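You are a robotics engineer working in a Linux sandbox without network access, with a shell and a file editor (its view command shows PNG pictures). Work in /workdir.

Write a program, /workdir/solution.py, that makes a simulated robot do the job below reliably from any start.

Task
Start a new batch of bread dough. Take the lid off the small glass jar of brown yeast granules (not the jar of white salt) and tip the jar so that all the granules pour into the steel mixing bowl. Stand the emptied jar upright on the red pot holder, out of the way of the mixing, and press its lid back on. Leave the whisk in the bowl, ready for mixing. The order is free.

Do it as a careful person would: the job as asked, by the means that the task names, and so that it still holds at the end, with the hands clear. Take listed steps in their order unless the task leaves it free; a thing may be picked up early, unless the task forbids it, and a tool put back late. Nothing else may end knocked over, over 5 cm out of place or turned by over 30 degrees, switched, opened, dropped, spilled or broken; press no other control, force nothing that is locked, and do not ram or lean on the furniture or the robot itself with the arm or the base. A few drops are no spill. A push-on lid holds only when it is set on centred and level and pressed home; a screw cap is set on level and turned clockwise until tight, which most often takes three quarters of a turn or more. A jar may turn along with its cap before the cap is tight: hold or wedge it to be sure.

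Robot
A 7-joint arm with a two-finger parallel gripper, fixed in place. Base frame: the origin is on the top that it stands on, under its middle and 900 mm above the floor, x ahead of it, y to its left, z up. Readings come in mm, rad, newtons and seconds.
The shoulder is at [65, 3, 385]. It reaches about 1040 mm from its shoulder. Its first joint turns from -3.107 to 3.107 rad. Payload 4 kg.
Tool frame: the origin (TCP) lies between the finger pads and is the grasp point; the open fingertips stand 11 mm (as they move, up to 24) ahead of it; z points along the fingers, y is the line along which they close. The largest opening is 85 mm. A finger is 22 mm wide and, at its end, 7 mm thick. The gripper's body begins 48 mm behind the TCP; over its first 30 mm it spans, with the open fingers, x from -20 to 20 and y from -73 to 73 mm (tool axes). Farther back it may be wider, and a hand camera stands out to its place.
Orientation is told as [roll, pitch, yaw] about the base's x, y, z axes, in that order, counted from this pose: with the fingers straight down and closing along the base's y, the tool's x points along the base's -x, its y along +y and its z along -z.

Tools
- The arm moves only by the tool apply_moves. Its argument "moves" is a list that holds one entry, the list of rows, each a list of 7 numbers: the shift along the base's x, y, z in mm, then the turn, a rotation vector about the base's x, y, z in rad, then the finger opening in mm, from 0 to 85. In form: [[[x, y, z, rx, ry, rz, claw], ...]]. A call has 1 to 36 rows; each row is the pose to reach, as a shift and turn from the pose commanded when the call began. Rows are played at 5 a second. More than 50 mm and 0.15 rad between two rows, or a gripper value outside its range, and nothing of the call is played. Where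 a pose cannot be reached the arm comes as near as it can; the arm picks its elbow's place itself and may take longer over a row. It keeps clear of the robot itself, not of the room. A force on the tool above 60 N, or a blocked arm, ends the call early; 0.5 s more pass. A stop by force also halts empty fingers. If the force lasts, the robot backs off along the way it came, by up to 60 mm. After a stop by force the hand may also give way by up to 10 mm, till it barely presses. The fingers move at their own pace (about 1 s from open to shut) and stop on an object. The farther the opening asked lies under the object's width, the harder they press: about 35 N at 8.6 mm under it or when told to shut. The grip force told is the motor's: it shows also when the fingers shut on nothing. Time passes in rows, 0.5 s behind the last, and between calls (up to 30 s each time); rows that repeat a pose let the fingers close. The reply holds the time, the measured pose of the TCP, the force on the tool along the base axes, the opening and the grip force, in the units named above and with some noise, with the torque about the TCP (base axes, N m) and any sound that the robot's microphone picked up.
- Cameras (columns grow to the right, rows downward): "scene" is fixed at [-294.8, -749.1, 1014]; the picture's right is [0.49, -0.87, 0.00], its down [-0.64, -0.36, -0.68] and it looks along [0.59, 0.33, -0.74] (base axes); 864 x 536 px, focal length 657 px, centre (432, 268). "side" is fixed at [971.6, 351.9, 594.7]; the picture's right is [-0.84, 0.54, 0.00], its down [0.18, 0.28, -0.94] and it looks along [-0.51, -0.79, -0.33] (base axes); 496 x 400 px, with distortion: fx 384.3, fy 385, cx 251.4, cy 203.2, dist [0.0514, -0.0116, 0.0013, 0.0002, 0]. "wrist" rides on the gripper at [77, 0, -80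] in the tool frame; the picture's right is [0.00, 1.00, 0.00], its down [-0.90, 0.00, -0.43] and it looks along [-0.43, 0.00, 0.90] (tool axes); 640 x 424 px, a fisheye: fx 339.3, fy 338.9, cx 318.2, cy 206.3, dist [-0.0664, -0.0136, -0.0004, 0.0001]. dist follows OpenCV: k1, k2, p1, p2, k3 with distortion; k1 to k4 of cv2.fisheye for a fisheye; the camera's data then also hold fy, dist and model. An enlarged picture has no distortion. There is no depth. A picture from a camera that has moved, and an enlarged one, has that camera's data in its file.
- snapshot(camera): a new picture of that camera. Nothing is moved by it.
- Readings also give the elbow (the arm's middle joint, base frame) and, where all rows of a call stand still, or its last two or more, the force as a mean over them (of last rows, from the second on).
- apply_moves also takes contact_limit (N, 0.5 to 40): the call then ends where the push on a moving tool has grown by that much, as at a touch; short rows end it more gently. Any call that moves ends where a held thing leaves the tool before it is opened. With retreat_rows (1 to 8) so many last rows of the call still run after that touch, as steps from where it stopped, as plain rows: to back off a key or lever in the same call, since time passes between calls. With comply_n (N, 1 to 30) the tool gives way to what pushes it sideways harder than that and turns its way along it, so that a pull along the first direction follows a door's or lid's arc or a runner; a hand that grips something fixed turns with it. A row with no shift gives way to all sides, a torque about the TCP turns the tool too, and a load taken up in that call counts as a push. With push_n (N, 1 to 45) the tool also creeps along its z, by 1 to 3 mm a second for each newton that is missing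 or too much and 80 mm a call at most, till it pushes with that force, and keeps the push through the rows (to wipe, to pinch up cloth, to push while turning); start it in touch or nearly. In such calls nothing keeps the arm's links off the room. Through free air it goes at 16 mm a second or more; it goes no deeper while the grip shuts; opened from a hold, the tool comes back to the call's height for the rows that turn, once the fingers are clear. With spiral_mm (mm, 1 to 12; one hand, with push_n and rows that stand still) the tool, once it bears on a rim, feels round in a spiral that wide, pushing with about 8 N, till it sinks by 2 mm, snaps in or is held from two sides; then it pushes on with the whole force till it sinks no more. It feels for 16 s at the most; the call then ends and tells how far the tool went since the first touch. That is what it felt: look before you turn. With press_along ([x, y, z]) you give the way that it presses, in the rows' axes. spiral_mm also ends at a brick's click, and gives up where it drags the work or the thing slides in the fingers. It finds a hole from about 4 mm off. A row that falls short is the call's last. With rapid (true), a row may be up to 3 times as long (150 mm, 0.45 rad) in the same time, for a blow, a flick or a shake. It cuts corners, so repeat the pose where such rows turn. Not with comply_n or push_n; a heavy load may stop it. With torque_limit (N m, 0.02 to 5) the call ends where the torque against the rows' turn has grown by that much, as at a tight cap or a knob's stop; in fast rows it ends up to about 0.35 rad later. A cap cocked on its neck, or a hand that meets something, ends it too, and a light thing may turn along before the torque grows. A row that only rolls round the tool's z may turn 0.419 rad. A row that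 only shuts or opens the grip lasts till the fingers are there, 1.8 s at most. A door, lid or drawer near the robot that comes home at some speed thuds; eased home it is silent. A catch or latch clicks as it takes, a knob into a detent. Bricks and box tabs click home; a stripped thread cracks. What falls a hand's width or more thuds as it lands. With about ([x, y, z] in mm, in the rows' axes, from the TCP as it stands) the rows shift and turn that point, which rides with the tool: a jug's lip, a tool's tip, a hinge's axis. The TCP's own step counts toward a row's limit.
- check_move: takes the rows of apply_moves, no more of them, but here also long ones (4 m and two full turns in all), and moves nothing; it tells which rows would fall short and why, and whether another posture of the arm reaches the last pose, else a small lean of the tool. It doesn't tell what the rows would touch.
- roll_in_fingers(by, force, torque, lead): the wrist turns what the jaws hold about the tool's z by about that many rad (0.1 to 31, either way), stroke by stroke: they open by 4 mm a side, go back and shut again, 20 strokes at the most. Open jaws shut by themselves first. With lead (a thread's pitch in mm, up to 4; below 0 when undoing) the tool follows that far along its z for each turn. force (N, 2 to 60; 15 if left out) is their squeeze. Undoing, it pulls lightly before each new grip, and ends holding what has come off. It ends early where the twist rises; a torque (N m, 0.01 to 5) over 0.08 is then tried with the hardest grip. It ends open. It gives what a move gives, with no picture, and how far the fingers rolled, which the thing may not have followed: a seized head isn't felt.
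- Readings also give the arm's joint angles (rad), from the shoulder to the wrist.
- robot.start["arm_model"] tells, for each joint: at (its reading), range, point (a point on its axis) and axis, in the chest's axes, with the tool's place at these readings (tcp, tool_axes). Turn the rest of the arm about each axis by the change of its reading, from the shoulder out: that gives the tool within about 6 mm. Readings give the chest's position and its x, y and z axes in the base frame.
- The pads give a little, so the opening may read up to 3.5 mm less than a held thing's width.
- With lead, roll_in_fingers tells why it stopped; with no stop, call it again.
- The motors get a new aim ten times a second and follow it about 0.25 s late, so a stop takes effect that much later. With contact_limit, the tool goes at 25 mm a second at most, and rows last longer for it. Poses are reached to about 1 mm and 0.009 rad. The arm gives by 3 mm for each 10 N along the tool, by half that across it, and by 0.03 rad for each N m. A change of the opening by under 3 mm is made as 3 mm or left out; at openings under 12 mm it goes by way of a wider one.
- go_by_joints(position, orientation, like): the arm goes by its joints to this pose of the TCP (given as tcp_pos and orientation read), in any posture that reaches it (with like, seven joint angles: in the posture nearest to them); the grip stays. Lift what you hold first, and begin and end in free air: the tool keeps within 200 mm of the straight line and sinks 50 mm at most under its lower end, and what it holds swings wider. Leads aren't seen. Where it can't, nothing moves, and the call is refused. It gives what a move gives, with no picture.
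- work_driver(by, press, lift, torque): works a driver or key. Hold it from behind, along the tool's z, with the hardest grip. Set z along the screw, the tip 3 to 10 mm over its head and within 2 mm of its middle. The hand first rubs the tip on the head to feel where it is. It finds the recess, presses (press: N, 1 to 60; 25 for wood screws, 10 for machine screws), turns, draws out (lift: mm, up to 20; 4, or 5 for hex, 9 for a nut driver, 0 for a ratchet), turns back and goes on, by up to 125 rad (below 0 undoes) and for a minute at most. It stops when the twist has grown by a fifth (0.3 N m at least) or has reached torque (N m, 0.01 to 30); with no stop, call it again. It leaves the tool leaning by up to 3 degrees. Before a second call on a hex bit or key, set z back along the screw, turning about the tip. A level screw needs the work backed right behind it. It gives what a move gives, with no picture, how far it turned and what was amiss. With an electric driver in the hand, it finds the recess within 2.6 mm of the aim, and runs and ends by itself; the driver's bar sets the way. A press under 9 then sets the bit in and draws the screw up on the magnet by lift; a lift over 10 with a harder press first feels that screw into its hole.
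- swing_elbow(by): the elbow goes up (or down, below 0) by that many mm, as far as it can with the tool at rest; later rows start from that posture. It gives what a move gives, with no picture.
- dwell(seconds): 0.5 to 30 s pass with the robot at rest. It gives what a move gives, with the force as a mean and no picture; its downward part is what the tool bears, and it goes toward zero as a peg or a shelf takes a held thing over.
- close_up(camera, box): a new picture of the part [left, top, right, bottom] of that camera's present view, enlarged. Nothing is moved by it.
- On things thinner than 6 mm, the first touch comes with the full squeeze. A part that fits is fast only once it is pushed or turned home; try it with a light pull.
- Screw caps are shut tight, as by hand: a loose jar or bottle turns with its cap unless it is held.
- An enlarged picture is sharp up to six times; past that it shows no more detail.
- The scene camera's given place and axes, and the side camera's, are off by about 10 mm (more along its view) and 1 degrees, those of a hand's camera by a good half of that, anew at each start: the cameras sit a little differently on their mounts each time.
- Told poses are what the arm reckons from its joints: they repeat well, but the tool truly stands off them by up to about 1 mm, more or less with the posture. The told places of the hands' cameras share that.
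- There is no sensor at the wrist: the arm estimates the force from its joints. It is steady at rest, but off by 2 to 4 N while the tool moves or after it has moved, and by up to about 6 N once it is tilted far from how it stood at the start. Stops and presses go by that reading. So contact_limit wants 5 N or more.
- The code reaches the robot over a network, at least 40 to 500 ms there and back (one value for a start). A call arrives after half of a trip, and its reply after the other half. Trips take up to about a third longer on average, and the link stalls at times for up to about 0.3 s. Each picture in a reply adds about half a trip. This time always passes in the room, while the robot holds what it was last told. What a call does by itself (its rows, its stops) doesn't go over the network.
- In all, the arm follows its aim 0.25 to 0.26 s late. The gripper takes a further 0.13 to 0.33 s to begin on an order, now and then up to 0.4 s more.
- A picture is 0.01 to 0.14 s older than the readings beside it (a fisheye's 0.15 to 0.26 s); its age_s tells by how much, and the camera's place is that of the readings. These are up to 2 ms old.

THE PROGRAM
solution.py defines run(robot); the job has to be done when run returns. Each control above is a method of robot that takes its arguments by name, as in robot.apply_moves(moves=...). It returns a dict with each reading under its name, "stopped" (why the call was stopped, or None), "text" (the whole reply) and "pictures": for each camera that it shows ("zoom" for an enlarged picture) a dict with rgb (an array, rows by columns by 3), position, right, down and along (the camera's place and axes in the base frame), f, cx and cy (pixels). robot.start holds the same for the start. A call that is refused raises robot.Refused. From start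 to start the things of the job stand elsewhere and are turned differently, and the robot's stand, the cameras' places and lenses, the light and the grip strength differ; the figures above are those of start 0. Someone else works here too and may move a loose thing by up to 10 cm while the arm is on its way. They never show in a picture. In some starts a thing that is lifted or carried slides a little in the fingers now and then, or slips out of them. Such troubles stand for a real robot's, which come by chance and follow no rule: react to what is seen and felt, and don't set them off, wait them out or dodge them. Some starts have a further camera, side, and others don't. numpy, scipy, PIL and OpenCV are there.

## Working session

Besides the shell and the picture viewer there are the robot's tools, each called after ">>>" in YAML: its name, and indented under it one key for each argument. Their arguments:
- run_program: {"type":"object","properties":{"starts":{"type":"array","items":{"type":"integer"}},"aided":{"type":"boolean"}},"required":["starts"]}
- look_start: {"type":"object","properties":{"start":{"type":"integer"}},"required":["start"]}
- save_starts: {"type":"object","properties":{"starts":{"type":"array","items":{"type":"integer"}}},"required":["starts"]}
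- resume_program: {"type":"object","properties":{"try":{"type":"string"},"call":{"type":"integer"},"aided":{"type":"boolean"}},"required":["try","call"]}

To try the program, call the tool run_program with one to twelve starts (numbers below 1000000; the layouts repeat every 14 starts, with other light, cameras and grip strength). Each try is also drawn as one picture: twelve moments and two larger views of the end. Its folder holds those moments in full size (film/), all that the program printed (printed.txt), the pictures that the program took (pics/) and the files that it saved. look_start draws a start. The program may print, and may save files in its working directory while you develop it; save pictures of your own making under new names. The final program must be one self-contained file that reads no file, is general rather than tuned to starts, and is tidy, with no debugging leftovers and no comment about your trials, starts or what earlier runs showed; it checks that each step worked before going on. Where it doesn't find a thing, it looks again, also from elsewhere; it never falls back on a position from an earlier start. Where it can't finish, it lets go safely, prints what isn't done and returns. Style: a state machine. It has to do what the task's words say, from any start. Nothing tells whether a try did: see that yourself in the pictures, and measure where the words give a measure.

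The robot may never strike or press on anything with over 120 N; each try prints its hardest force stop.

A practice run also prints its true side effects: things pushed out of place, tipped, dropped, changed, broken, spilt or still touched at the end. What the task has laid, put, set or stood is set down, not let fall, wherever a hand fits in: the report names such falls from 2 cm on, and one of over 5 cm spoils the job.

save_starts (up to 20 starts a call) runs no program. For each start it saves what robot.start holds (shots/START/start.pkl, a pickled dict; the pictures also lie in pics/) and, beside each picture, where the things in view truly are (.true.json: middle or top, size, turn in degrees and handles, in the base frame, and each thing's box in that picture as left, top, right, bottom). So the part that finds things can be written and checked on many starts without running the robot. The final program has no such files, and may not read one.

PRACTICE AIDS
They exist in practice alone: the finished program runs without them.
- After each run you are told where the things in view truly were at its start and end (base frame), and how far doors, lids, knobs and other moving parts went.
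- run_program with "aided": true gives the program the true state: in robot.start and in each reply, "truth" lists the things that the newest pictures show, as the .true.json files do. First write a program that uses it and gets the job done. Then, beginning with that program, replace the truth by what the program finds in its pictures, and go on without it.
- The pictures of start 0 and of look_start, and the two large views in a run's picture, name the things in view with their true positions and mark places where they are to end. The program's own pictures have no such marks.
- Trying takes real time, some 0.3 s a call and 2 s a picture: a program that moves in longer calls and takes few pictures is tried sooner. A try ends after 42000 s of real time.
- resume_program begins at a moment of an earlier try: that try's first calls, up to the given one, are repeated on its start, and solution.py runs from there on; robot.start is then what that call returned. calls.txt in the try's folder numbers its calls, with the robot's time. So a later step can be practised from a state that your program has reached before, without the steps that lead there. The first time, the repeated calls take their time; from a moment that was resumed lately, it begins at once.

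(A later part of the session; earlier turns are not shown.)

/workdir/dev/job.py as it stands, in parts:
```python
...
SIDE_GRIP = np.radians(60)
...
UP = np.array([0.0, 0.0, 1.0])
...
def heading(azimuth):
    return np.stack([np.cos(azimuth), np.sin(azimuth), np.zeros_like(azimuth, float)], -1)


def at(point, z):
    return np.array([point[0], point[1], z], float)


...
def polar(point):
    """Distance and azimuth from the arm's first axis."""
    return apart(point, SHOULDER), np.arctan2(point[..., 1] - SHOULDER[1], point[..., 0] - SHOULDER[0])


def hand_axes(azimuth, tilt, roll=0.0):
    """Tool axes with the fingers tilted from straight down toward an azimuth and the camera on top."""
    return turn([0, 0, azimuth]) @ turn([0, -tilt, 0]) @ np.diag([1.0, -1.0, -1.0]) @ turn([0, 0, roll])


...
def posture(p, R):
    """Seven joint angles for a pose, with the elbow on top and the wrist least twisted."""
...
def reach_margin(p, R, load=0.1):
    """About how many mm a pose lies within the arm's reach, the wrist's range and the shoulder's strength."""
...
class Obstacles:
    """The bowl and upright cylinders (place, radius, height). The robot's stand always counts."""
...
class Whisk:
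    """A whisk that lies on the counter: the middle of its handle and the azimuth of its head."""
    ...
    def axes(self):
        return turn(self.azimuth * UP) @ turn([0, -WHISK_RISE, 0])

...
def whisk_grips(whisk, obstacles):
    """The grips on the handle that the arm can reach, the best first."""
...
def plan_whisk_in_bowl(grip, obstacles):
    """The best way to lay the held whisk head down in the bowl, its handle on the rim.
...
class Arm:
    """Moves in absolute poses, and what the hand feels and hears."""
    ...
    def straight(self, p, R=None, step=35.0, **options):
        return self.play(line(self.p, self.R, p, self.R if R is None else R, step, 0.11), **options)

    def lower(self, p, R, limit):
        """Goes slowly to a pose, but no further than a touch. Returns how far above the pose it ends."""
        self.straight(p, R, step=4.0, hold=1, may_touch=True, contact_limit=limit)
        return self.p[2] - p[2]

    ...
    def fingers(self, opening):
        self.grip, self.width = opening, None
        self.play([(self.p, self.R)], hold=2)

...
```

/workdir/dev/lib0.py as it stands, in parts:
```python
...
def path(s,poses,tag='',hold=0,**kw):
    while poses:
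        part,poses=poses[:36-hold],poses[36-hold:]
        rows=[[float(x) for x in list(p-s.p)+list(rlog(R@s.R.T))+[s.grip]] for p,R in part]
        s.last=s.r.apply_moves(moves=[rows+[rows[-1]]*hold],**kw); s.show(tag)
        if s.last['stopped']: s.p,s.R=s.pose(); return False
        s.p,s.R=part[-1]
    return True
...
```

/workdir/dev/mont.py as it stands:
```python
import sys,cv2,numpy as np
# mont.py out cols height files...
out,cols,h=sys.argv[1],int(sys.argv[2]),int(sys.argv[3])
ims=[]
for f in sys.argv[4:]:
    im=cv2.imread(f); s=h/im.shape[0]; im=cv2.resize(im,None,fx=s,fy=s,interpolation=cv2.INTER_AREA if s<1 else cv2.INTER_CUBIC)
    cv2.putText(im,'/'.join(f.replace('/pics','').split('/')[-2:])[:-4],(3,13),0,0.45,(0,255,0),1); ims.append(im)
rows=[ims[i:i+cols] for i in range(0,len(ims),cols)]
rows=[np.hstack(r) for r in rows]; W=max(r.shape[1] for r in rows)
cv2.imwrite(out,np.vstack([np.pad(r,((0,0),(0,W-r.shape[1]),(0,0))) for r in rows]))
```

>>> run_program:
  starts: [98,99,100,101,103,104,105,106,107,108,110,111]
  aided: true

```text
start 98: the program ran to its end; ended at 241 s after 114 calls; force stops 0; side effects: none; picture: runs/020_start98/film.png
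truly, at the start (base frame, mm): dried yeast jar middle [424.0, -495.0, 37.0], turned 135.0 degrees; steel mixing bowl middle [720.0, -764.0, 63.0], turned -137.0 degrees; pot holder middle [135.0, -231.0, 6.0], turned 84.0 degrees; whisk middle [355.0, -704.0, 27.0], turned 55.0 degrees; dough ball middle [-8.0, -558.0, 25.0]; dough ball middle [-47.0, -515.0, 28.0]
truly, at the end (base frame, mm): dried yeast jar middle [421.0, -491.0, 37.0], turned 128.0 degrees; steel mixing bowl middle [727.0, -771.0, 63.0], turned -141.0 degrees; pot holder middle [135.0, -231.0, 6.0], turned 84.0 degrees; whisk middle [692.0, -811.0, 98.0], turned 43.0 degrees; kitchen scale tare button middle [473.0, -780.0, 19.0], slid to -0.0 (shut 0.0, open 2.0); kitchen scale middle [456.0, -880.0, 9.0], turned 138.0 degrees
truly, parts that move: kitchen scale tare button slides from 0 (shut) to 2 (open) mm: -0 at the start, -0 to -0 on the way, -0 at the end; middle bench cupboard drawer slides from 0 (shut) to 475 (open) mm: 0 at the start, 0 to 0 on the way, 0 at the end; top left bench unit drawer slides from 0 (shut) to 475 (open) mm: 0 at the start, 0 to 0 on the way, 0 at the end; dial turns from 0 (shut) to 355 (open) degrees: 0 at the start, 0 to 0 on the way, 0 at the end; second left bench unit drawer slides from 0 (shut) to 475 (open) mm: 0 at the start, 0 to 0 on the way, 0 at the end
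survey calibrate open_jar [27 z195.3 heard: pop] park_lid [30 z33.9 ] grip_jar pour pour: the bowl is out of reach
pour pour: the bowl is out of reach
pour pour: the bowl is out of reach
pour pour: the bowl is out of reach
[58 z56.5 ] pick_whis lay_whisk pick_whis place_whi check_whi Not done: the yeast is not all in the bowl; the jar does not stand on the pot holder; the lid is not pressed back on.
mount [-0. -0. -0. -0.  0. -0.]

start 99: the program ran to its end; ended at 256 s after 132 calls; force stops 0; side effects: none; picture: runs/020_start99/film.png
truly, at the start (base frame, mm): dried yeast jar middle [700.0, 0.0, 37.0], turned 180.0 degrees; steel mixing bowl middle [971.0, 57.0, 63.0], turned -179.0 degrees; pot holder middle [342.0, 34.0, 6.0], turned 110.0 degrees; whisk middle [745.0, -230.0, 27.0], turned 180.0 degrees; lid middle [700.0, 0.0, 77.0], turned 180.0 degrees
truly, at the end (base frame, mm): dried yeast jar middle [341.0, 30.0, 48.0], turned -155.0 degrees; steel mixing bowl middle [971.0, 58.0, 63.0], turned -178.0 degrees; pot holder middle [342.0, 34.0, 6.0], turned 110.0 degrees; whisk middle [1000.0, 30.0, 105.0], turned 125.0 degrees; kitchen scale tare button middle [936.0, -167.0, 19.0], slid to -0.0 (shut 0.0, open 2.0)
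truly, parts that move: kitchen scale tare button slides from 0 (shut) to 2 (open) mm: -0 at the start, -0 to -0 on the way, -0 at the end; middle bench cupboard drawer slides from 0 (shut) to 475 (open) mm: 0 at the start, 0 to 0 on the way, 0 at the end; top left bench unit drawer slides from 0 (shut) to 475 (open) mm: 0 at the start, 0 to 0 on the way, 0 at the end; dial turns from 0 (shut) to 355 (open) degrees: 0 at the start, 0 to 0 on the way, 0 at the end; second left bench unit drawer slides from 0 (shut) to 475 (open) mm: 0 at the start, 0 to 0 on the way, 0 at the end
survey calibrate open_jar [27 z194.7 heard: pop] park_lid [30 z30.8 ] grip_jar pour stand_jar [66 z74.4 ] check_jar fetch_lid set_lid [91 z111.3 ] inspect_l press_lid [100 z126.5 heard: snap] pick_whis place_whi check_whi The job is done.
mount [ 0.  0.  0.  0. -0. -0.]

start 100: the program ran to its end; ended at 255 s after 133 calls; force stops 0; side effects: yeast jar tipped; picture: runs/020_start100/film.png
truly, at the start (base frame, mm): dried yeast jar middle [700.0, 0.0, 37.0], turned 180.0 degrees; steel mixing bowl middle [992.0, 42.0, 63.0], turned -101.0 degrees; pot holder middle [293.0, -5.0, 6.0], turned -93.0 degrees; whisk middle [745.0, -230.0, 27.0], turned 180.0 degrees
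truly, at the end (base frame, mm): dried yeast jar middle [790.0, -51.0, 35.0], turned -94.0 degrees; steel mixing bowl middle [992.0, 42.0, 63.0], turned -101.0 degrees; pot holder middle [293.0, -5.0, 6.0], turned -93.0 degrees; whisk middle [1020.0, 13.0, 105.0], turned 124.0 degrees; kitchen scale tare button middle [936.0, -167.0, 19.0], slid to -0.0 (shut 0.0, open 2.0)
truly, parts that move: kitchen scale tare button slides from 0 (shut) to 2 (open) mm: -0 at the start, -0 to -0 on the way, -0 at the end; middle bench cupboard drawer slides from 0 (shut) to 475 (open) mm: 0 at the start, 0 to 0 on the way, 0 at the end; top left bench unit drawer slides from 0 (shut) to 475 (open) mm: 0 at the start, 0 to 0 on the way, 0 at the end; dial turns from 0 (shut) to 355 (open) degrees: 0 at the start, 0 to 0 on the way, 0 at the end; second left bench unit drawer slides from 0 (shut) to 475 (open) mm: 0 at the start, 0 to 0 on the way, 0 at the end
survey calibrate open_jar [27 z194.5 heard: pop] park_lid [30 z30.2 ] grip_jar pour 
  !! 45 apply_moves [684.8, -3.2, 225.2] [-0.1, 2.3, 0.3] 29.9 stopped in row 4: the held thing left the tool; the commanded pose is now the measured one 
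pour: what was held has left the fingers
grip_jar grip_jar: the fingers shut to 74 mm, not to 69
grip_jar pour stand_jar stand_jar: the arm fell short of its aim
stand_jar stand_jar: the arm fell short of its aim
stand_jar stand_jar: the arm fell short of its aim
stand_jar stand_jar: the arm fell short of its aim
[100 z60.4 ] pick_whis place_whi check_whi Not done: the jar does not stand on the pot holder; the lid is not pressed back on.
mount [ 0.  0.  0.  0. -0. -0.]

start 101: the program ran to its end; ended at 265 s after 133 calls; force stops 0; side effects: none; picture: runs/020_start101/film.png
truly, at the start (base frame, mm): dried yeast jar middle [650.0, 0.0, 37.0], turned 180.0 degrees; steel mixing bowl middle [900.0, -10.0, 63.0], turned 180.0 degrees; pot holder middle [392.0, 30.0, 6.0], turned -157.0 degrees; whisk middle [695.0, -230.0, 27.0], turned 180.0 degrees
truly, at the end (base frame, mm): dried yeast jar middle [392.0, 31.0, 48.0], turned -125.0 degrees; steel mixing bowl middle [900.0, -10.0, 63.0], turned 180.0 degrees; pot holder middle [392.0, 30.0, 6.0], turned -157.0 degrees; whisk middle [927.0, -57.0, 97.0], turned 118.0 degrees; kitchen scale tare button middle [886.0, -167.0, 19.0], slid to -0.0 (shut 0.0, open 2.0); kitchen scale middle [945.0, -250.0, 9.0], turned -177.0 degrees
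truly, parts that move: kitchen scale tare button slides from 0 (shut) to 2 (open) mm: -0 at the start, -0 to -0 on the way, -0 at the end; middle bench cupboard drawer slides from 0 (shut) to 475 (open) mm: 0 at the start, 0 to 0 on the way, 0 at the end; top left bench unit drawer slides from 0 (shut) to 475 (open) mm: 0 at the start, 0 to 0 on the way, 0 at the end; second left bench unit drawer slides from 0 (shut) to 475 (open) mm: 0 at the start, 0 to 0 on the way, 0 at the end; dial turns from 0 (shut) to 355 (open) degrees: 0 at the start, 0 to 0 on the way, 0 at the end
survey calibrate open_jar [27 z195.4 heard: pop] park_lid [30 z31.1 ] grip_jar pour stand_jar [66 z58.2 ] check_jar fetch_lid set_lid [91 z111.3 ] inspect_l press_lid [99 z126.7 heard: snap] pick_whis place_whi check_whi The job is done.
mount [ 0.  0. -0.  0. -0. -0.]

start 103: the program ran to its end; ended at 271 s after 132 calls; force stops 0; side effects: none; picture: runs/020_start103/film.png
truly, at the start (base frame, mm): dried yeast jar middle [750.0, 0.0, 37.0], turned 180.0 degrees; steel mixing bowl middle [952.0, 34.0, 63.0], turned 171.0 degrees; pot holder middle [325.0, 9.0, 6.0], turned -132.0 degrees; whisk middle [795.0, -230.0, 27.0], turned 180.0 degrees
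truly, at the end (base frame, mm): dried yeast jar middle [325.0, 8.0, 48.0], turned -54.0 degrees; steel mixing bowl middle [952.0, 34.0, 63.0], turned 171.0 degrees; pot holder middle [325.0, 9.0, 6.0], turned -132.0 degrees; whisk middle [986.0, 16.0, 105.0], turned 150.0 degrees; kitchen scale tare button middle [986.0, -167.0, 19.0], slid to -0.0 (shut 0.0, open 2.0)
truly, parts that move: kitchen scale tare button slides from 0 (shut) to 2 (open) mm: -0 at the start, -0 to -0 on the way, -0 at the end; middle bench cupboard drawer slides from 0 (shut) to 475 (open) mm: 0 at the start, 0 to 0 on the way, 0 at the end; top left bench unit drawer slides from 0 (shut) to 475 (open) mm: 0 at the start, 0 to 0 on the way, 0 at the end; dial turns from 0 (shut) to 355 (open) degrees: 0 at the start, 0 to 0 on the way, 0 at the end; second left bench unit drawer slides from 0 (shut) to 475 (open) mm: 0 at the start, 0 to 0 on the way, 0 at the end
survey calibrate open_jar [27 z193.3 heard: pop] park_lid [30 z28.6 ] grip_jar pour stand_jar [66 z57.9 ] check_jar fetch_lid set_lid [91 z111.6 heard: snap] inspect_l press_lid [100 z126.7 ] pick_whis place_whi check_whi The job is done.
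mount [ 0.  0. -0. -0.  0.  0.]

start 104: the program ran to its end; ended at 299 s after 170 calls; force stops 0; side effects: none; picture: runs/020_start104/film.png
truly, at the start (base frame, mm): dried yeast jar middle [750.0, 0.0, 37.0], turned 180.0 degrees; steel mixing bowl middle [1043.0, 25.0, 63.0], turned -173.0 degrees; pot holder middle [530.0, -35.0, 6.0], turned 74.0 degrees; whisk middle [795.0, -230.0, 27.0], turned 180.0 degrees; dough ball middle [431.0, -347.0, 28.0]
truly, at the end (base frame, mm): dried yeast jar middle [539.0, -30.0, 48.0], turned -144.0 degrees; steel mixing bowl middle [1055.0, 25.0, 63.0], turned -179.0 degrees; pot holder middle [530.0, -35.0, 6.0], turned 74.0 degrees; whisk middle [1017.0, -26.0, 87.0], turned 62.0 degrees; kitchen scale tare button middle [986.0, -167.0, 19.0], slid to -0.0 (shut 0.0, open 2.0); kitchen scale middle [1045.0, -250.0, 9.0], turned -177.0 degrees
truly, parts that move: kitchen scale tare button slides from 0 (shut) to 2 (open) mm: -0 at the start, -0 to -0 on the way, -0 at the end; middle bench cupboard drawer slides from 0 (shut) to 475 (open) mm: 0 at the start, 0 to 0 on the way, 0 at the end; top left bench unit drawer slides from 0 (shut) to 475 (open) mm: 0 at the start, 0 to 0 on the way, 0 at the end; dial turns from 0 (shut) to 355 (open) degrees: 0 at the start, 0 to 0 on the way, 0 at the end
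survey calibrate open_jar [27 z193.9 heard: pop] park_lid [30 z29.2 ] grip_jar pour stand_jar [65 z63.6 ] check_jar fetch_lid set_lid inspect_l press_lid [98 z126.6 heard: snap] pick_whis lay_whisk pick_whis pick_whisk: the fingers shut to 3 mm, not to 21
[140 z234.5 heard: thud] pick_whis place_whi check_whi The job is done.
mount [ 0. -0. -0. -0. -0.  0.]

start 105: the program ran to its end; ended at 316 s after 154 calls; force stops 0; side effects: none; picture: runs/020_start105/film.png
truly, at the start (base frame, mm): dried yeast jar middle [750.0, 0.0, 37.0], turned 180.0 degrees; steel mixing bowl middle [1053.0, 31.0, 63.0], turned -83.0 degrees; pot holder middle [449.0, 15.0, 6.0], turned 78.0 degrees; whisk middle [795.0, -230.0, 27.0], turned 180.0 degrees
truly, at the end (base frame, mm): dried yeast jar middle [450.0, 16.0, 48.0], turned -127.0 degrees; steel mixing bowl middle [1103.0, 28.0, 63.0], turned -90.0 degrees; pot holder middle [449.0, 15.0, 6.0], turned 78.0 degrees; whisk middle [1066.0, -3.0, 100.0], turned 29.0 degrees; kitchen scale tare button middle [986.0, -167.0, 19.0], slid to -0.0 (shut 0.0, open 2.0); kitchen scale middle [1045.0, -250.0, 9.0], turned -177.0 degrees
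truly, parts that move: kitchen scale tare button slides from 0 (shut) to 2 (open) mm: -0 at the start, -0 to -0 on the way, -0 at the end; middle bench cupboard drawer slides from 0 (shut) to 475 (open) mm: 0 at the start, 0 to 0 on the way, 0 at the end; top left bench unit drawer slides from 0 (shut) to 475 (open) mm: 0 at the start, 0 to 0 on the way, 0 at the end; dial turns from 0 (shut) to 355 (open) degrees: 0 at the start, 0 to 0 on the way, 0 at the end
survey calibrate open_jar [27 z193.0 heard: pop] park_lid [30 z29.0 ] grip_jar pour stand_jar [64 z55.2 ] check_jar fetch_lid set_lid [89 z109.7 ] inspect_l press_lid [97 z126.7 heard: snap] pick_whis lay_whisk pick_whis place_whi check_whi The job is done.
mount [ 0.  0.  0. -0.  0.  0.]

start 106: the program ran to its end; ended at 251 s after 133 calls; force stops 0; side effects: none; picture: runs/020_start106/film.png
truly, at the start (base frame, mm): dried yeast jar middle [600.0, 0.0, 37.0], turned 180.0 degrees; steel mixing bowl middle [850.0, -10.0, 63.0], turned 180.0 degrees; pot holder middle [436.0, 54.0, 6.0], turned -175.0 degrees; whisk middle [645.0, -230.0, 27.0], turned 180.0 degrees; lid middle [600.0, 0.0, 77.0], turned 180.0 degrees
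truly, at the end (base frame, mm): dried yeast jar middle [436.0, 55.0, 48.0], turned -140.0 degrees; steel mixing bowl middle [850.0, -10.0, 63.0], turned 180.0 degrees; pot holder middle [436.0, 54.0, 6.0], turned -175.0 degrees; whisk middle [890.0, 24.0, 98.0], turned -140.0 degrees; kitchen scale tare button middle [836.0, -167.0, 19.0], slid to -0.0 (shut 0.0, open 2.0); kitchen scale middle [895.0, -250.0, 9.0], turned -177.0 degrees
truly, parts that move: kitchen scale tare button slides from 0 (shut) to 2 (open) mm: -0 at the start, -0 to -0 on the way, -0 at the end; dial turns from 0 (shut) to 355 (open) degrees: 0 at the start, 0 to 0 on the way, 0 at the end
survey calibrate open_jar [27 z195.1 heard: pop] park_lid [30 z30.5 ] grip_jar pour stand_jar [66 z56.1 ] check_jar fetch_lid set_lid inspect_l press_lid [99 z126.5 heard: snap] pick_whis place_whi check_whi The job is done.
mount [ 0. -0.  0. -0. -0. -0.]

start 107: the program ran to its end; ended at 249 s after 131 calls; force stops 0; side effects: none; picture: runs/020_start107/film.png
truly, at the start (base frame, mm): dried yeast jar middle [424.0, 424.0, 37.0], turned -135.0 degrees; steel mixing bowl middle [641.0, 700.0, 63.0], turned 48.0 degrees; pot holder middle [229.0, 229.0, 6.0], turned 63.0 degrees; whisk middle [618.0, 294.0, 27.0], turned -135.0 degrees; lid middle [424.0, 424.0, 77.0], turned -135.0 degrees
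truly, at the end (base frame, mm): dried yeast jar middle [230.0, 228.0, 48.0], turned -92.0 degrees; steel mixing bowl middle [641.0, 700.0, 63.0], turned 47.0 degrees; pot holder middle [229.0, 229.0, 6.0], turned 63.0 degrees; whisk middle [671.0, 654.0, 95.0], turned 125.0 degrees; kitchen scale tare button middle [709.0, 473.0, 19.0], slid to -0.0 (shut 0.0, open 2.0); kitchen scale middle [810.0, 456.0, 9.0], turned -132.0 degrees
truly, parts that move: kitchen scale tare button slides from 0 (shut) to 2 (open) mm: -0 at the start, -0 to -0 on the way, -0 at the end; middle bench cupboard drawer slides from 0 (shut) to 475 (open) mm: 0 at the start, 0 to 0 on the way, 0 at the end; top left bench unit drawer slides from 0 (shut) to 475 (open) mm: 0 at the start, 0 to 0 on the way, 0 at the end; dial turns from 0 (shut) to 355 (open) degrees: 0 at the start, 0 to 0 on the way, 0 at the end; second left bench unit drawer slides from 0 (shut) to 475 (open) mm: 0 at the start, 0 to 0 on the way, 0 at the end
survey calibrate open_jar [27 z194.4 heard: pop] park_lid [30 z29.9 ] grip_jar pour stand_jar [66 z57.2 ] check_jar fetch_lid set_lid [91 z111.2 ] inspect_l press_lid [99 z126.7 heard: snap] pick_whis place_whi check_whi The job is done.
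mount [-0. -0. -0. -0.  0.  0.]

start 108: the program ran to its end; ended at 296 s after 157 calls; force stops 0; side effects: none; picture: runs/020_start108/film.png
truly, at the start (base frame, mm): dried yeast jar middle [700.0, -50.0, 37.0], turned 180.0 degrees; steel mixing bowl middle [1001.0, -29.0, 63.0], turned 92.0 degrees; pot holder middle [527.0, -68.0, 6.0], turned 17.0 degrees; whisk middle [745.0, -280.0, 27.0], turned 180.0 degrees
truly, at the end (base frame, mm): dried yeast jar middle [529.0, -68.0, 48.0], turned -144.0 degrees; steel mixing bowl middle [1001.0, -29.0, 63.0], turned 92.0 degrees; pot holder middle [527.0, -68.0, 6.0], turned 17.0 degrees; whisk middle [989.0, -83.0, 96.0], turned 76.0 degrees; kitchen scale tare button middle [935.0, -217.0, 19.0], slid to -0.0 (shut 0.0, open 2.0); kitchen scale middle [995.0, -300.0, 9.0], turned -177.0 degrees
truly, parts that move: kitchen scale tare button slides from 0 (shut) to 2 (open) mm: -0 at the start, -0 to -0 on the way, -0 at the end; middle bench cupboard drawer slides from 0 (shut) to 475 (open) mm: 0 at the start, 0 to 0 on the way, 0 at the end; top left bench unit drawer slides from 0 (shut) to 475 (open) mm: 0 at the start, 0 to 0 on the way, 0 at the end; second left bench unit drawer slides from 0 (shut) to 475 (open) mm: 0 at the start, 0 to 0 on the way, 0 at the end; dial turns from 0 (shut) to 355 (open) degrees: 0 at the start, 0 to 0 on the way, 0 at the end
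survey calibrate open_jar [27 z194.3 heard: pop] park_lid [30 z29.9 ] grip_jar pour stand_jar [66 z57.4 ] check_jar fetch_lid set_lid inspect_l press_lid [99 z126.6 heard: snap] pick_whis lay_whisk pick_whis place_whi check_whi The job is done.
mount [ 0. -0.  0. -0. -0.  0.]

start 110: the program ran to its end; ended at 321 s after 172 calls; force stops 0; side effects: none; picture: runs/020_start110/film.png
truly, at the start (base frame, mm): dried yeast jar middle [700.0, -50.0, 37.0], turned 180.0 degrees; steel mixing bowl middle [950.0, -60.0, 63.0], turned -180.0 degrees; pot holder middle [432.0, 3.0, 6.0], turned -17.0 degrees; whisk middle [785.0, -391.0, 27.0], turned -102.0 degrees; dough ball middle [381.0, -397.0, 28.0]
truly, at the end (base frame, mm): dried yeast jar middle [435.0, 11.0, 48.0], turned -92.0 degrees; steel mixing bowl middle [951.0, -60.0, 63.0], turned 179.0 degrees; pot holder middle [432.0, 3.0, 6.0], turned -17.0 degrees; whisk middle [913.0, -105.0, 93.0], turned 58.0 degrees; kitchen scale middle [995.0, -300.0, 9.0], turned -177.0 degrees
truly, parts that move: kitchen scale tare button slides from 0 (shut) to 2 (open) mm: -0 at the start, -0 to -0 on the way, -0 at the end; middle bench cupboard drawer slides from 0 (shut) to 475 (open) mm: 0 at the start, 0 to 0 on the way, 0 at the end; top left bench unit drawer slides from 0 (shut) to 475 (open) mm: 0 at the start, 0 to 0 on the way, 0 at the end; second left bench unit drawer slides from 0 (shut) to 475 (open) mm: 0 at the start, 0 to 0 on the way, 0 at the end; dial turns from 0 (shut) to 355 (open) degrees: 0 at the start, 0 to 0 on the way, 0 at the end
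survey calibrate open_jar [27 z195.3 heard: pop] park_lid [30 z30.2 ] grip_jar pour stand_jar [66 z70.1 ] check_jar fetch_lid set_lid [89 z110.9 ] inspect_l press_lid [97 z127.2 heard: snap] pick_whis place_whi 
  !! 114 apply_moves [791.2, -332.2, 104.0] [0.1, 1.1, 0.1] 0.0 stopped in row 4: the held thing left the tool; the commanded pose is now the measured one 
place_whisk: what was held has left the fingers
check_whi check_whisk: the whisk is not seen in the bowl
pick_whis lay_whisk pick_whis place_whi check_whi The job is done.
mount [-0. -0.  0. -0. -0.  0.]

start 111: the program ran to its end; ended at 257 s after 134 calls; force stops 0; side effects: yeast jar tipped; picture: runs/020_start111/film.png
truly, at the start (base frame, mm): dried yeast jar middle [424.0, 354.0, 37.0], turned -135.0 degrees; steel mixing bowl middle [686.0, 678.0, 63.0], turned -44.0 degrees; pot holder middle [271.0, 132.0, 6.0], turned 127.0 degrees; whisk middle [750.0, 144.0, 27.0], turned 136.0 degrees
truly, at the end (base frame, mm): dried yeast jar middle [-52.0, 826.0, -865.0], turned -108.0 degrees; steel mixing bowl middle [686.0, 678.0, 63.0], turned -44.0 degrees; pot holder middle [271.0, 132.0, 6.0], turned 127.0 degrees; whisk middle [721.0, 635.0, 96.0], turned 123.0 degrees; kitchen scale tare button middle [709.0, 402.0, 19.0], slid to -0.0 (shut 0.0, open 2.0); wooden spoon middle [901.0, 598.0, 8.0], turned 41.0 degrees; kitchen scale middle [810.0, 386.0, 9.0], turned -132.0 degrees
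truly, parts that move: kitchen scale tare button slides from 0 (shut) to 2 (open) mm: -0 at the start, -0 to -0 on the way, -0 at the end; dial turns from 0 (shut) to 355 (open) degrees: 0 at the start, 0 to 0 on the way, 0 at the end
survey calibrate open_jar park_lid [35 z60.3 ] park_lid: something lies where the lid was to go
park_lid [40 z234.8 heard: pop] [42 z60.4 heard: snap] [43 z60.7 ] park_lid: something lies where the lid was to go
park_lid [52 z60.7 ] park_lid: something lies where the lid was to go

  !! 54 apply_moves [282.0, 391.9, 236.0] [0.1, 0.3, -1.1] 50.8 stopped in row 3: the held thing left the tool; the commanded pose is now the measured one 
park_lid, on the way back: what was held has left the fingers
inspect_j [55 z228.3 heard: thud, thud, thud] grip_jar grip_jar: the fingers shut to 0 mm, not to 69
grip_jar grip_jar: the fingers shut to 0 mm, not to 69
grip_jar grip_jar: the fingers shut to 0 mm, not to 69
grip_jar grip_jar: the fingers shut to 0 mm, not to 69
pick_whis place_whi check_whi Not done: the yeast is not all in the bowl; the jar does not stand on the pot holder; the lid is not pressed back on.
mount [-0. -0. -0. -0.  0.  0.]
```

```bash
cd /workdir; cat > dev/tr.py <<'E'
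import sys,pickle,numpy as np
np.set_printoptions(precision=1,suppress=True,linewidth=170)
log=pickle.load(open(f'/workdir/runs/{sys.argv[1]}/log.pkl','rb')); last=None
for e in log:
    p=e['picture']
    if p['call']==last: continue
    last=p['call']; T=p['truth']
    if len(sys.argv)>2 and not int(sys.argv[2])<=last<=int(sys.argv[3]): continue
    print(last,e['state'],e.get('tcp'),*[f"{n[-5:]}{T[n]['centre']}t{T[n]['tilt']}y{T[n]['yaw']:.0f}" for n in ('dried yeast jar','lid','whisk','steel mixing bowl') if n in p['fresh']])
E
python3 dev/tr.py 020_start100 20 100; sed -n '36,62p' runs/020_start100/calls.txt | tr '\n' ';'; echo; python3 dev/tr.py 020_start99 30 75; python3 dev/tr.py 020_start105 100 160;  python3 dev/tr.py 020_start104 100 170; python3 dev/tr.py 020_start110 100 175
```

```text
20 open_jar [665.5   0.2 185.2] t jar[700.0, 0.0, 37.0]t0y180 lid[700.0, 0.0, 77.0]t0y180 whisk[745.0, -230.0, 27.0]t0y180  bowl[992.0, 42.0, 63.0]t0y-101
37 grip_jar [663.8   0.2 178.8] t jar[688.0, -1.0, 37.0]t0y179 lid[560.0, 4.0, 13.0]t0y-174 whisk[745.0, -230.0, 27.0]t0y180  bowl[992.0, 42.0, 63.0]t0y-101
50 grip_jar [653.3  -0.7 179.2] t jar[753.0, -50.0, 35.0]t90y-128 lid[560.0, 4.0, 13.0]t0y-174 whisk[745.0, -230.0, 27.0]t0y180  bowl[992.0, 42.0, 63.0]t0y-101
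52 grip_jar [717.9 -47.5 178.2] t jar[753.0, -50.0, 35.0]t90y-128 lid[560.0, 4.0, 13.0]t0y-174 whisk[745.0, -230.0, 27.0]t0y180  bowl[992.0, 42.0, 63.0]t0y-101
65 grip_jar [718.  -46.9 179.3] t jar[775.0, -50.0, 35.0]t90y-106 lid[560.0, 4.0, 13.0]t0y-174 whisk[745.0, -230.0, 27.0]t0y180  bowl[992.0, 42.0, 63.0]t0y-101
67 grip_jar [739.6 -48.1 178.4] t jar[775.0, -50.0, 35.0]t90y-106 lid[560.0, 4.0, 13.0]t0y-174 whisk[745.0, -230.0, 27.0]t0y180  bowl[992.0, 42.0, 63.0]t0y-101
78 pour [823.8  34.4 307.9] t jar[830.0, 35.0, 295.0]t90y-94 lid[560.0, 4.0, 13.0]t0y-174 whisk[745.0, -230.0, 27.0]t0y180  bowl[992.0, 42.0, 63.0]t0y-101
36 58.0 s apply_moves;37 58.1 s snapshot;38 59.4 s apply_moves;39 64.6 s go_by_joints;40 66.4 s apply_moves;41 67.4 s apply_moves;42 71.4 s apply_moves;43 73.2 s apply_moves;44 74.6 s apply_moves;45 76.1 s apply_moves;46 78.1 s apply_moves;47 79.7 s apply_moves;48 81.7 s apply_moves;49 84.9 s apply_moves;50 85.0 s snapshot;51 86.7 s apply_moves;52 86.8 s snapshot;53 88.0 s apply_moves;54 95.8 s go_by_joints;55 97.4 s apply_moves;56 98.5 s apply_moves;57 102.5 s apply_moves;58 105.0 s apply_moves;59 107.6 s apply_moves;60 109.4 s apply_moves;61 110.8 s apply_moves;62 111.8 s apply_moves;
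37 grip_jar [664.3  -0.  178.5] t jar[686.0, 0.0, 37.0]t0y180 lid[560.0, 4.0, 13.0]t0y-179 whisk[745.0, -230.0, 27.0]t0y180  bowl[971.0, 57.0, 63.0]t0y-179
48 pour [802.6  47.6 308.7] t jar[806.0, 48.0, 299.0]t0y140 lid[560.0, 4.0, 13.0]t0y-179 whisk[745.0, -230.0, 27.0]t0y180  bowl[971.0, 57.0, 63.0]t0y-179
62 stand_jar [ 180.  -109.3  265.6] t jar[178.0, -112.0, 242.0]t9y170 whisk[745.0, -230.0, 27.0]t0y180  bowl[971.0, 57.0, 63.0]t0y-179
73 check_jar [333.4   0.  189.7] t jar[342.0, 30.0, 48.0]t1y-155 lid[560.0, 4.0, 13.0]t0y-179 whisk[745.0, -230.0, 27.0]t0y180  bowl[971.0, 57.0, 63.0]t0y-179
74 check_jar None t jar[342.0, 30.0, 48.0]t1y-155 lid[560.0, 4.0, 13.0]t0y-179 whisk[745.0, -230.0, 27.0]t0y180  bowl[971.0, 57.0, 63.0]t0y-179
103 pick_whisk [684.7  -0.2 494.6] t jar[450.0, 16.0, 48.0]t1y-127 whisk[795.0, -230.0, 27.0]t0y180  bowl[1053.0, 31.0, 63.0]t0y-83
106 pick_whisk [ 771.4 -217.4  242.5] t jar[450.0, 16.0, 48.0]t1y-127 lid[450.0, 16.0, 88.0]t1y-117 whisk[795.0, -230.0, 27.0]t0y180  bowl[1053.0, 31.0, 63.0]t0y-83
128 pick_whisk [684.7  -0.8 494.6] t jar[450.0, 16.0, 48.0]t1y-127 whisk[696.0, 17.0, 27.0]t0y-38  bowl[1053.0, 31.0, 63.0]t0y-83
130 pick_whisk [654.1  21.  242.5] t jar[450.0, 16.0, 48.0]t1y-127 lid[450.0, 16.0, 88.0]t1y-117 whisk[696.0, 17.0, 27.0]t0y-38  bowl[1053.0, 31.0, 63.0]t0y-83
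143 place_whisk [939.6  27.  304.1] t jar[450.0, 16.0, 48.0]t1y-127 whisk[891.0, 24.0, 192.0]t66y-179  bowl[1053.0, 31.0, 63.0]t0y-83
154 check_whisk None t jar[450.0, 16.0, 48.0]t1y-127 whisk[1066.0, -3.0, 100.0]t57y29  bowl[1103.0, 28.0, 63.0]t0y-90
102 pick_whisk [684.6  -0.6 494.5] t jar[539.0, -30.0, 48.0]t1y-144 lid[539.0, -31.0, 88.0]t1y172 whisk[795.0, -230.0, 27.0]t0y180  bowl[1043.0, 25.0, 63.0]t0y-173
105 pick_whisk [ 771.2 -217.   243.1] t jar[539.0, -30.0, 48.0]t1y-144 lid[539.0, -31.0, 88.0]t1y172 whisk[795.0, -230.0, 27.0]t0y180  bowl[1043.0, 25.0, 63.0]t0y-173
127 pick_whisk [684.5  -0.2 493.8] t jar[539.0, -30.0, 48.0]t1y-144 lid[539.0, -31.0, 88.0]t1y172 whisk[472.0, 89.0, 27.0]t0y-174  bowl[1043.0, 25.0, 63.0]t0y-173
130 pick_whisk [446.6  83.8 242.4] t jar[539.0, -30.0, 48.0]t1y-144 lid[539.0, -31.0, 88.0]t1y172 whisk[472.0, 89.0, 27.0]t0y-174  bowl[1043.0, 25.0, 63.0]t0y-173
142 pick_whisk [684.8  -0.7 494.9] t jar[539.0, -30.0, 48.0]t1y-144 lid[539.0, -31.0, 88.0]t1y172 whisk[447.0, 40.0, 14.0]t143y-149  bowl[1043.0, 25.0, 63.0]t0y-173
145 pick_whisk [447.2  85.1 242.2] t jar[539.0, -30.0, 48.0]t1y-144 lid[539.0, -31.0, 88.0]t1y172 whisk[447.0, 40.0, 14.0]t143y-149  bowl[1043.0, 25.0, 63.0]t0y-173
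147 pick_whisk [427.9  27.4 242.6] t jar[539.0, -30.0, 48.0]t1y-144 lid[539.0, -31.0, 88.0]t1y172 whisk[447.0, 40.0, 14.0]t143y-149  bowl[1043.0, 25.0, 63.0]t0y-173
159 place_whisk [950.5  23.  304.1] t jar[539.0, -30.0, 48.0]t1y-144 whisk[888.0, 18.0, 203.0]t127y179  bowl[1043.0, 25.0, 63.0]t0y-173
170 check_whisk None t jar[539.0, -30.0, 48.0]t1y-144 whisk[1017.0, -26.0, 87.0]t150y62  bowl[1055.0, 25.0, 63.0]t0y-179
103 pick_whisk [682.4 -49.4 494.3] t jar[435.0, 11.0, 48.0]t1y-92 whisk[785.0, -391.0, 27.0]t0y-102  bowl[950.0, -60.0, 63.0]t0y-180
106 pick_whisk [ 754.1 -364.2  242.5] t jar[435.0, 11.0, 48.0]t1y-92 lid[1070.0, -540.0, 77.0]t0y180 whisk[785.0, -391.0, 27.0]t0y-102  bowl[950.0, -60.0, 63.0]t0y-180
124 pick_whisk [682.9 -48.4 494.1] t jar[435.0, 11.0, 48.0]t1y-92 whisk[803.0, -388.0, 25.0]t36y-101  bowl[950.0, -60.0, 63.0]t0y-180
127 pick_whisk [ 754.2 -363.7  242. ] t jar[435.0, 11.0, 48.0]t1y-92 lid[1070.0, -540.0, 77.0]t0y180 whisk[803.0, -388.0, 25.0]t36y-101  bowl[950.0, -60.0, 63.0]t0y-180
146 pick_whisk [683.2 -48.6 494.8] t jar[435.0, 11.0, 48.0]t1y-92 whisk[686.0, -19.0, 25.0]t36y-41  bowl[950.0, -60.0, 63.0]t0y-180
148 pick_whisk [641.1 -14.4 242.1] t jar[435.0, 11.0, 48.0]t1y-92 lid[434.0, 11.0, 88.0]t1y126 whisk[686.0, -19.0, 25.0]t36y-41  bowl[950.0, -60.0, 63.0]t0y-180
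161 place_whisk [896.6 -56.5 307. ] t jar[435.0, 11.0, 48.0]t1y-92 whisk[819.0, -56.0, 215.0]t58y172  bowl[950.0, -60.0, 63.0]t0y-180
172 check_whisk None t jar[435.0, 11.0, 48.0]t1y-92 whisk[913.0, -105.0, 93.0]t76y58  bowl[951.0, -60.0, 63.0]t0y179
```

View /workdir/runs/020_start100/film.png

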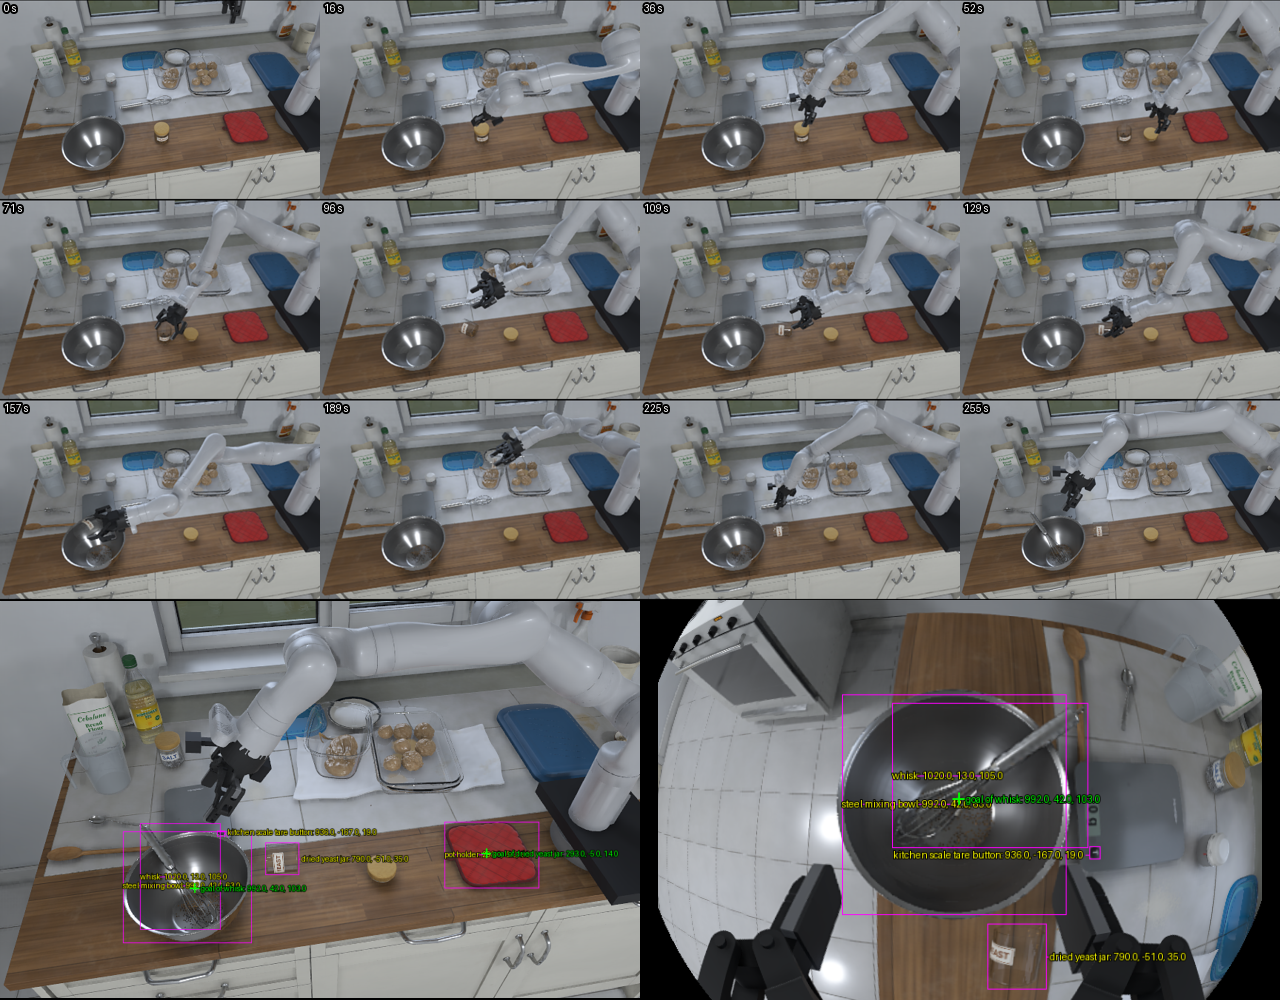

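```bash
cd /workdir; cat > solution.py <<'E'
import sys
sys.path.insert(0,'/workdir/dev')
from job import *
np.set_printoptions(precision=1,suppress=True,linewidth=170)
def run(robot):
    a=Arm(robot)
    def jar():
        r=robot.snapshot(camera='scene'); t=[t for t in r['truth'] if t['name']=='dried yeast jar'][0]; return np.array(t['centre']),t['tilt']
    c,_=jar(); az=polar(c)[1]
    R=hand_axes(az,SIDE_GRIP); p=at(c,33)+4*R[:,2]
    a.straight(p+60*UP-18*heading(az),R); a.lower(p,R,8); a.fingers(0)
    c,t=jar(); print('grip',a.p,c-a.p,t,a.reply['opening'],a.reply['gripper_force'])
    for z in (70,100,130,160,200,235):
        a.straight(at(a.p,z),may_touch=True); c,t=jar(); print(a.reply['t'],a.p,c-a.p,t,a.reply['opening'],a.reply['stopped'])
        if a.reply['stopped']: break
    robot.snapshot(camera='wrist')
E
```

```text
(no output)
```

>>> resume_program:
  try: "runs/020_start100"
  call: 40
  aided: true

```text
start 100: the program ran to its end; ended at 79 s after 14 calls; force stops 0; side effects: none; picture: runs/021_start100/film.png
truly, at the start (base frame, mm): dried yeast jar middle [700.0, 0.0, 37.0], turned 180.0 degrees; steel mixing bowl middle [992.0, 42.0, 63.0], turned -101.0 degrees; pot holder middle [293.0, -5.0, 6.0], turned -93.0 degrees; whisk middle [745.0, -230.0, 27.0], turned 180.0 degrees
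truly, at the end (base frame, mm): dried yeast jar middle [699.0, -1.0, 37.0], turned 178.0 degrees; steel mixing bowl middle [992.0, 42.0, 63.0], turned -101.0 degrees; pot holder middle [293.0, -5.0, 6.0], turned -93.0 degrees; whisk middle [745.0, -230.0, 27.0], turned 180.0 degrees; lid middle [560.0, 4.0, 13.0], turned -174.0 degrees; dried dough crumb middle [532.0, -216.0, 1.0], turned -161.0 degrees; kitchen scale tare button middle [936.0, -167.0, 19.0], slid to -0.0 (shut 0.0, open 2.0); middle bench cupboard drawer middle [450.0, -100.0, -121.0], slid to 0.0 (shut 0.0, open 475.0); kitchen scale middle [995.0, -250.0, 9.0], turned -177.0 degrees; plastic dough tub middle [583.0, -418.0, 63.0], turned 72.0 degrees; dough ball middle [439.0, -351.0, 25.0]
truly, parts that move: kitchen scale tare button slides from 0 (shut) to 2 (open) mm: -0 at the start, -0 to -0 on the way, -0 at the end; middle bench cupboard drawer slides from 0 (shut) to 475 (open) mm: 0 at the start, 0 to 0 on the way, 0 at the end; top left bench unit drawer slides from 0 (shut) to 475 (open) mm: 0 at the start, 0 to 0 on the way, 0 at the end
grip [689.   -0.6  39.4] [ 2.   0.6 -2.4] 0 68.0 40.7
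75.6 [688.9  -0.9  70.3] [ 2.1 -0.1 -2.3] 0 68.0 None
76.5 [688.1  -1.2  99.8] [ 1.9  0.2 -1.8] 0 68.0 None
77.5 [688.6  -0.9 130.6] [ 33.4  -1.1 -85.6] 28 67.7 None
78.5 [688.9  -0.7 138.3] [  10.1   -0.3 -101.3] 0 3.6 stopped in row 1: the held thing left the tool; the commanded pose is now the measured one
```

```bash
cd /workdir; python3 - <<'E'
import sys,pickle; sys.path.insert(0,'dev')
from job import *
np.set_printoptions(precision=2,suppress=True,linewidth=170)
for run,call in (('104',130),('104',147),('105',130),('110',148),('98',None)):
    log=pickle.load(open(f'runs/020_start{run}/log.pkl','rb'))
    e=[e for e in log if e['kind']=='find_whisk' and (call is None or e['picture']['call']==call)][-1]; T=e['picture']['truth']
    print(run,T['whisk'])
    pl,az=e['true']; w=Whisk(pl-70*heading(az),az); ob=Obstacles(at(T['steel mixing bowl']['centre'],125),((np.array(T['dried yeast jar']['centre']),37,102),))
    pl=[(g.merit+p[0],g,p) for g in whisk_grips(w,ob) if (p:=plan_whisk_in_bowl(g,ob))]
    m,g,p=max(pl,key=lambda x:x[0]); print('  grip',g.p,g.R[:,2],'handle in tool',g.handle,'axis',g.axes[:,0],'\n  place',p[1],p[2][:,2],p[2][:,0],'axis',p[4][:,0],posture(p[1],p[2]),reach_margin(p[1],p[2]))
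E
python3 dev/mont.py /tmp/v/a.png 4 300 $(ls runs/020_start104/pics/*.png | tail -7 | head -6) $(ls runs/020_start105/pics/*.png | tail -2)
```

```text
104 {'name': 'whisk', 'centre': [472.0, 89.0, 27.0], 'size': [289.0, 56.0, 53.0], 'yaw': -174.0, 'tilt': 0, 'foot_top_z': [0.0, 53.0], 'handles': [[551.0, 100.0, 14.0]]}
  grip [588.14 103.9   27.01] [-0.16 -0.02 -0.99] handle in tool [-34.85  -0.    18.69] axis [-1.   -0.    0.09] 
  place [955.66 -99.6  166.71] [ 0.65 -0.6  -0.47] [-0.36 -0.79  0.5 ] axis [ 0.42  0.73 -0.54] [ 0.12  1.42  0.    0.6  -1.82 -0.76  0.44] 30.104907197220314
104 {'name': 'whisk', 'centre': [447.0, 40.0, 14.0], 'size': [289.0, 56.0, 53.0], 'yaw': -149.0, 'tilt': 143, 'foot_top_z': [-44.0, 72.0], 'handles': [[514.0, 87.0, 14.0]]}
  grip [546.01 106.23  27.01] [-0.13 -0.08 -0.99] handle in tool [-34.85  -0.    18.69] axis [-1.   -0.    0.09] 
  place [955.66 -99.6  166.71] [ 0.65 -0.6  -0.47] [-0.36 -0.79  0.5 ] axis [ 0.42  0.73 -0.54] [ 0.12  1.42  0.    0.6  -1.82 -0.76  0.44] 30.104907197220427
105 {'name': 'whisk', 'centre': [696.0, 17.0, 27.0], 'size': [289.0, 56.0, 53.0], 'yaw': -38.0, 'tilt': 0, 'foot_top_z': [0.0, 53.0], 'handles': [[632.0, 65.0, 14.0]]}
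  grip [600.36  89.72  27.82] [ 0.24 -0.19 -0.95] handle in tool [-33.92   0.    25.55] axis [-0.97 -0.    0.25] 
  place [963.89 -94.95 168.61] [ 0.7  -0.47 -0.54] [-0.26 -0.87  0.42] axis [ 0.42  0.73 -0.54] [ 0.07  1.34  0.    0.71 -1.9  -0.57  0.51] 42.46908215427766
110 {'name': 'whisk', 'centre': [686.0, -19.0, 25.0], 'size': [289.0, 56.0, 53.0], 'yaw': -41.0, 'tilt': 36, 'foot_top_z': [-16.0, 66.0], 'handles': [[620.0, 26.0, 14.0]]}
  grip [589.69  52.34  27.82] [ 0.23 -0.2  -0.95] handle in tool [-33.92  -0.    25.55] axis [-0.97 -0.    0.25] 
  place [ 865.23 -185.75  172.29] [ 0.44 -0.48 -0.76] [-0.32 -0.87  0.36] axis [ 0.42  0.73 -0.54] [-0.06  1.17  0.    0.86  0.77  0.71 -2.24] 63.72101477559568
98 {'name': 'whisk', 'centre': [421.0, -339.0, 27.0], 'size': [289.0, 56.0, 53.0], 'yaw': 133.0, 'tilt': 0, 'foot_top_z': [0.0, 53.0], 'handles': [[477.0, -396.0, 14.0]]}
  grip [ 502.47 -423.31   27.01] [-0.11  0.11 -0.99] handle in tool [-34.85  -0.    18.69] axis [-1.   -0.    0.09] 
  place [ 566.92 -776.29  164.66] [ 0.06 -0.94 -0.34] [-0.83 -0.23  0.51] axis [ 0.83  0.15 -0.54] [-0.78  1.47  0.    0.64 -1.46 -0.68  0.14] 34.39903564987651
```

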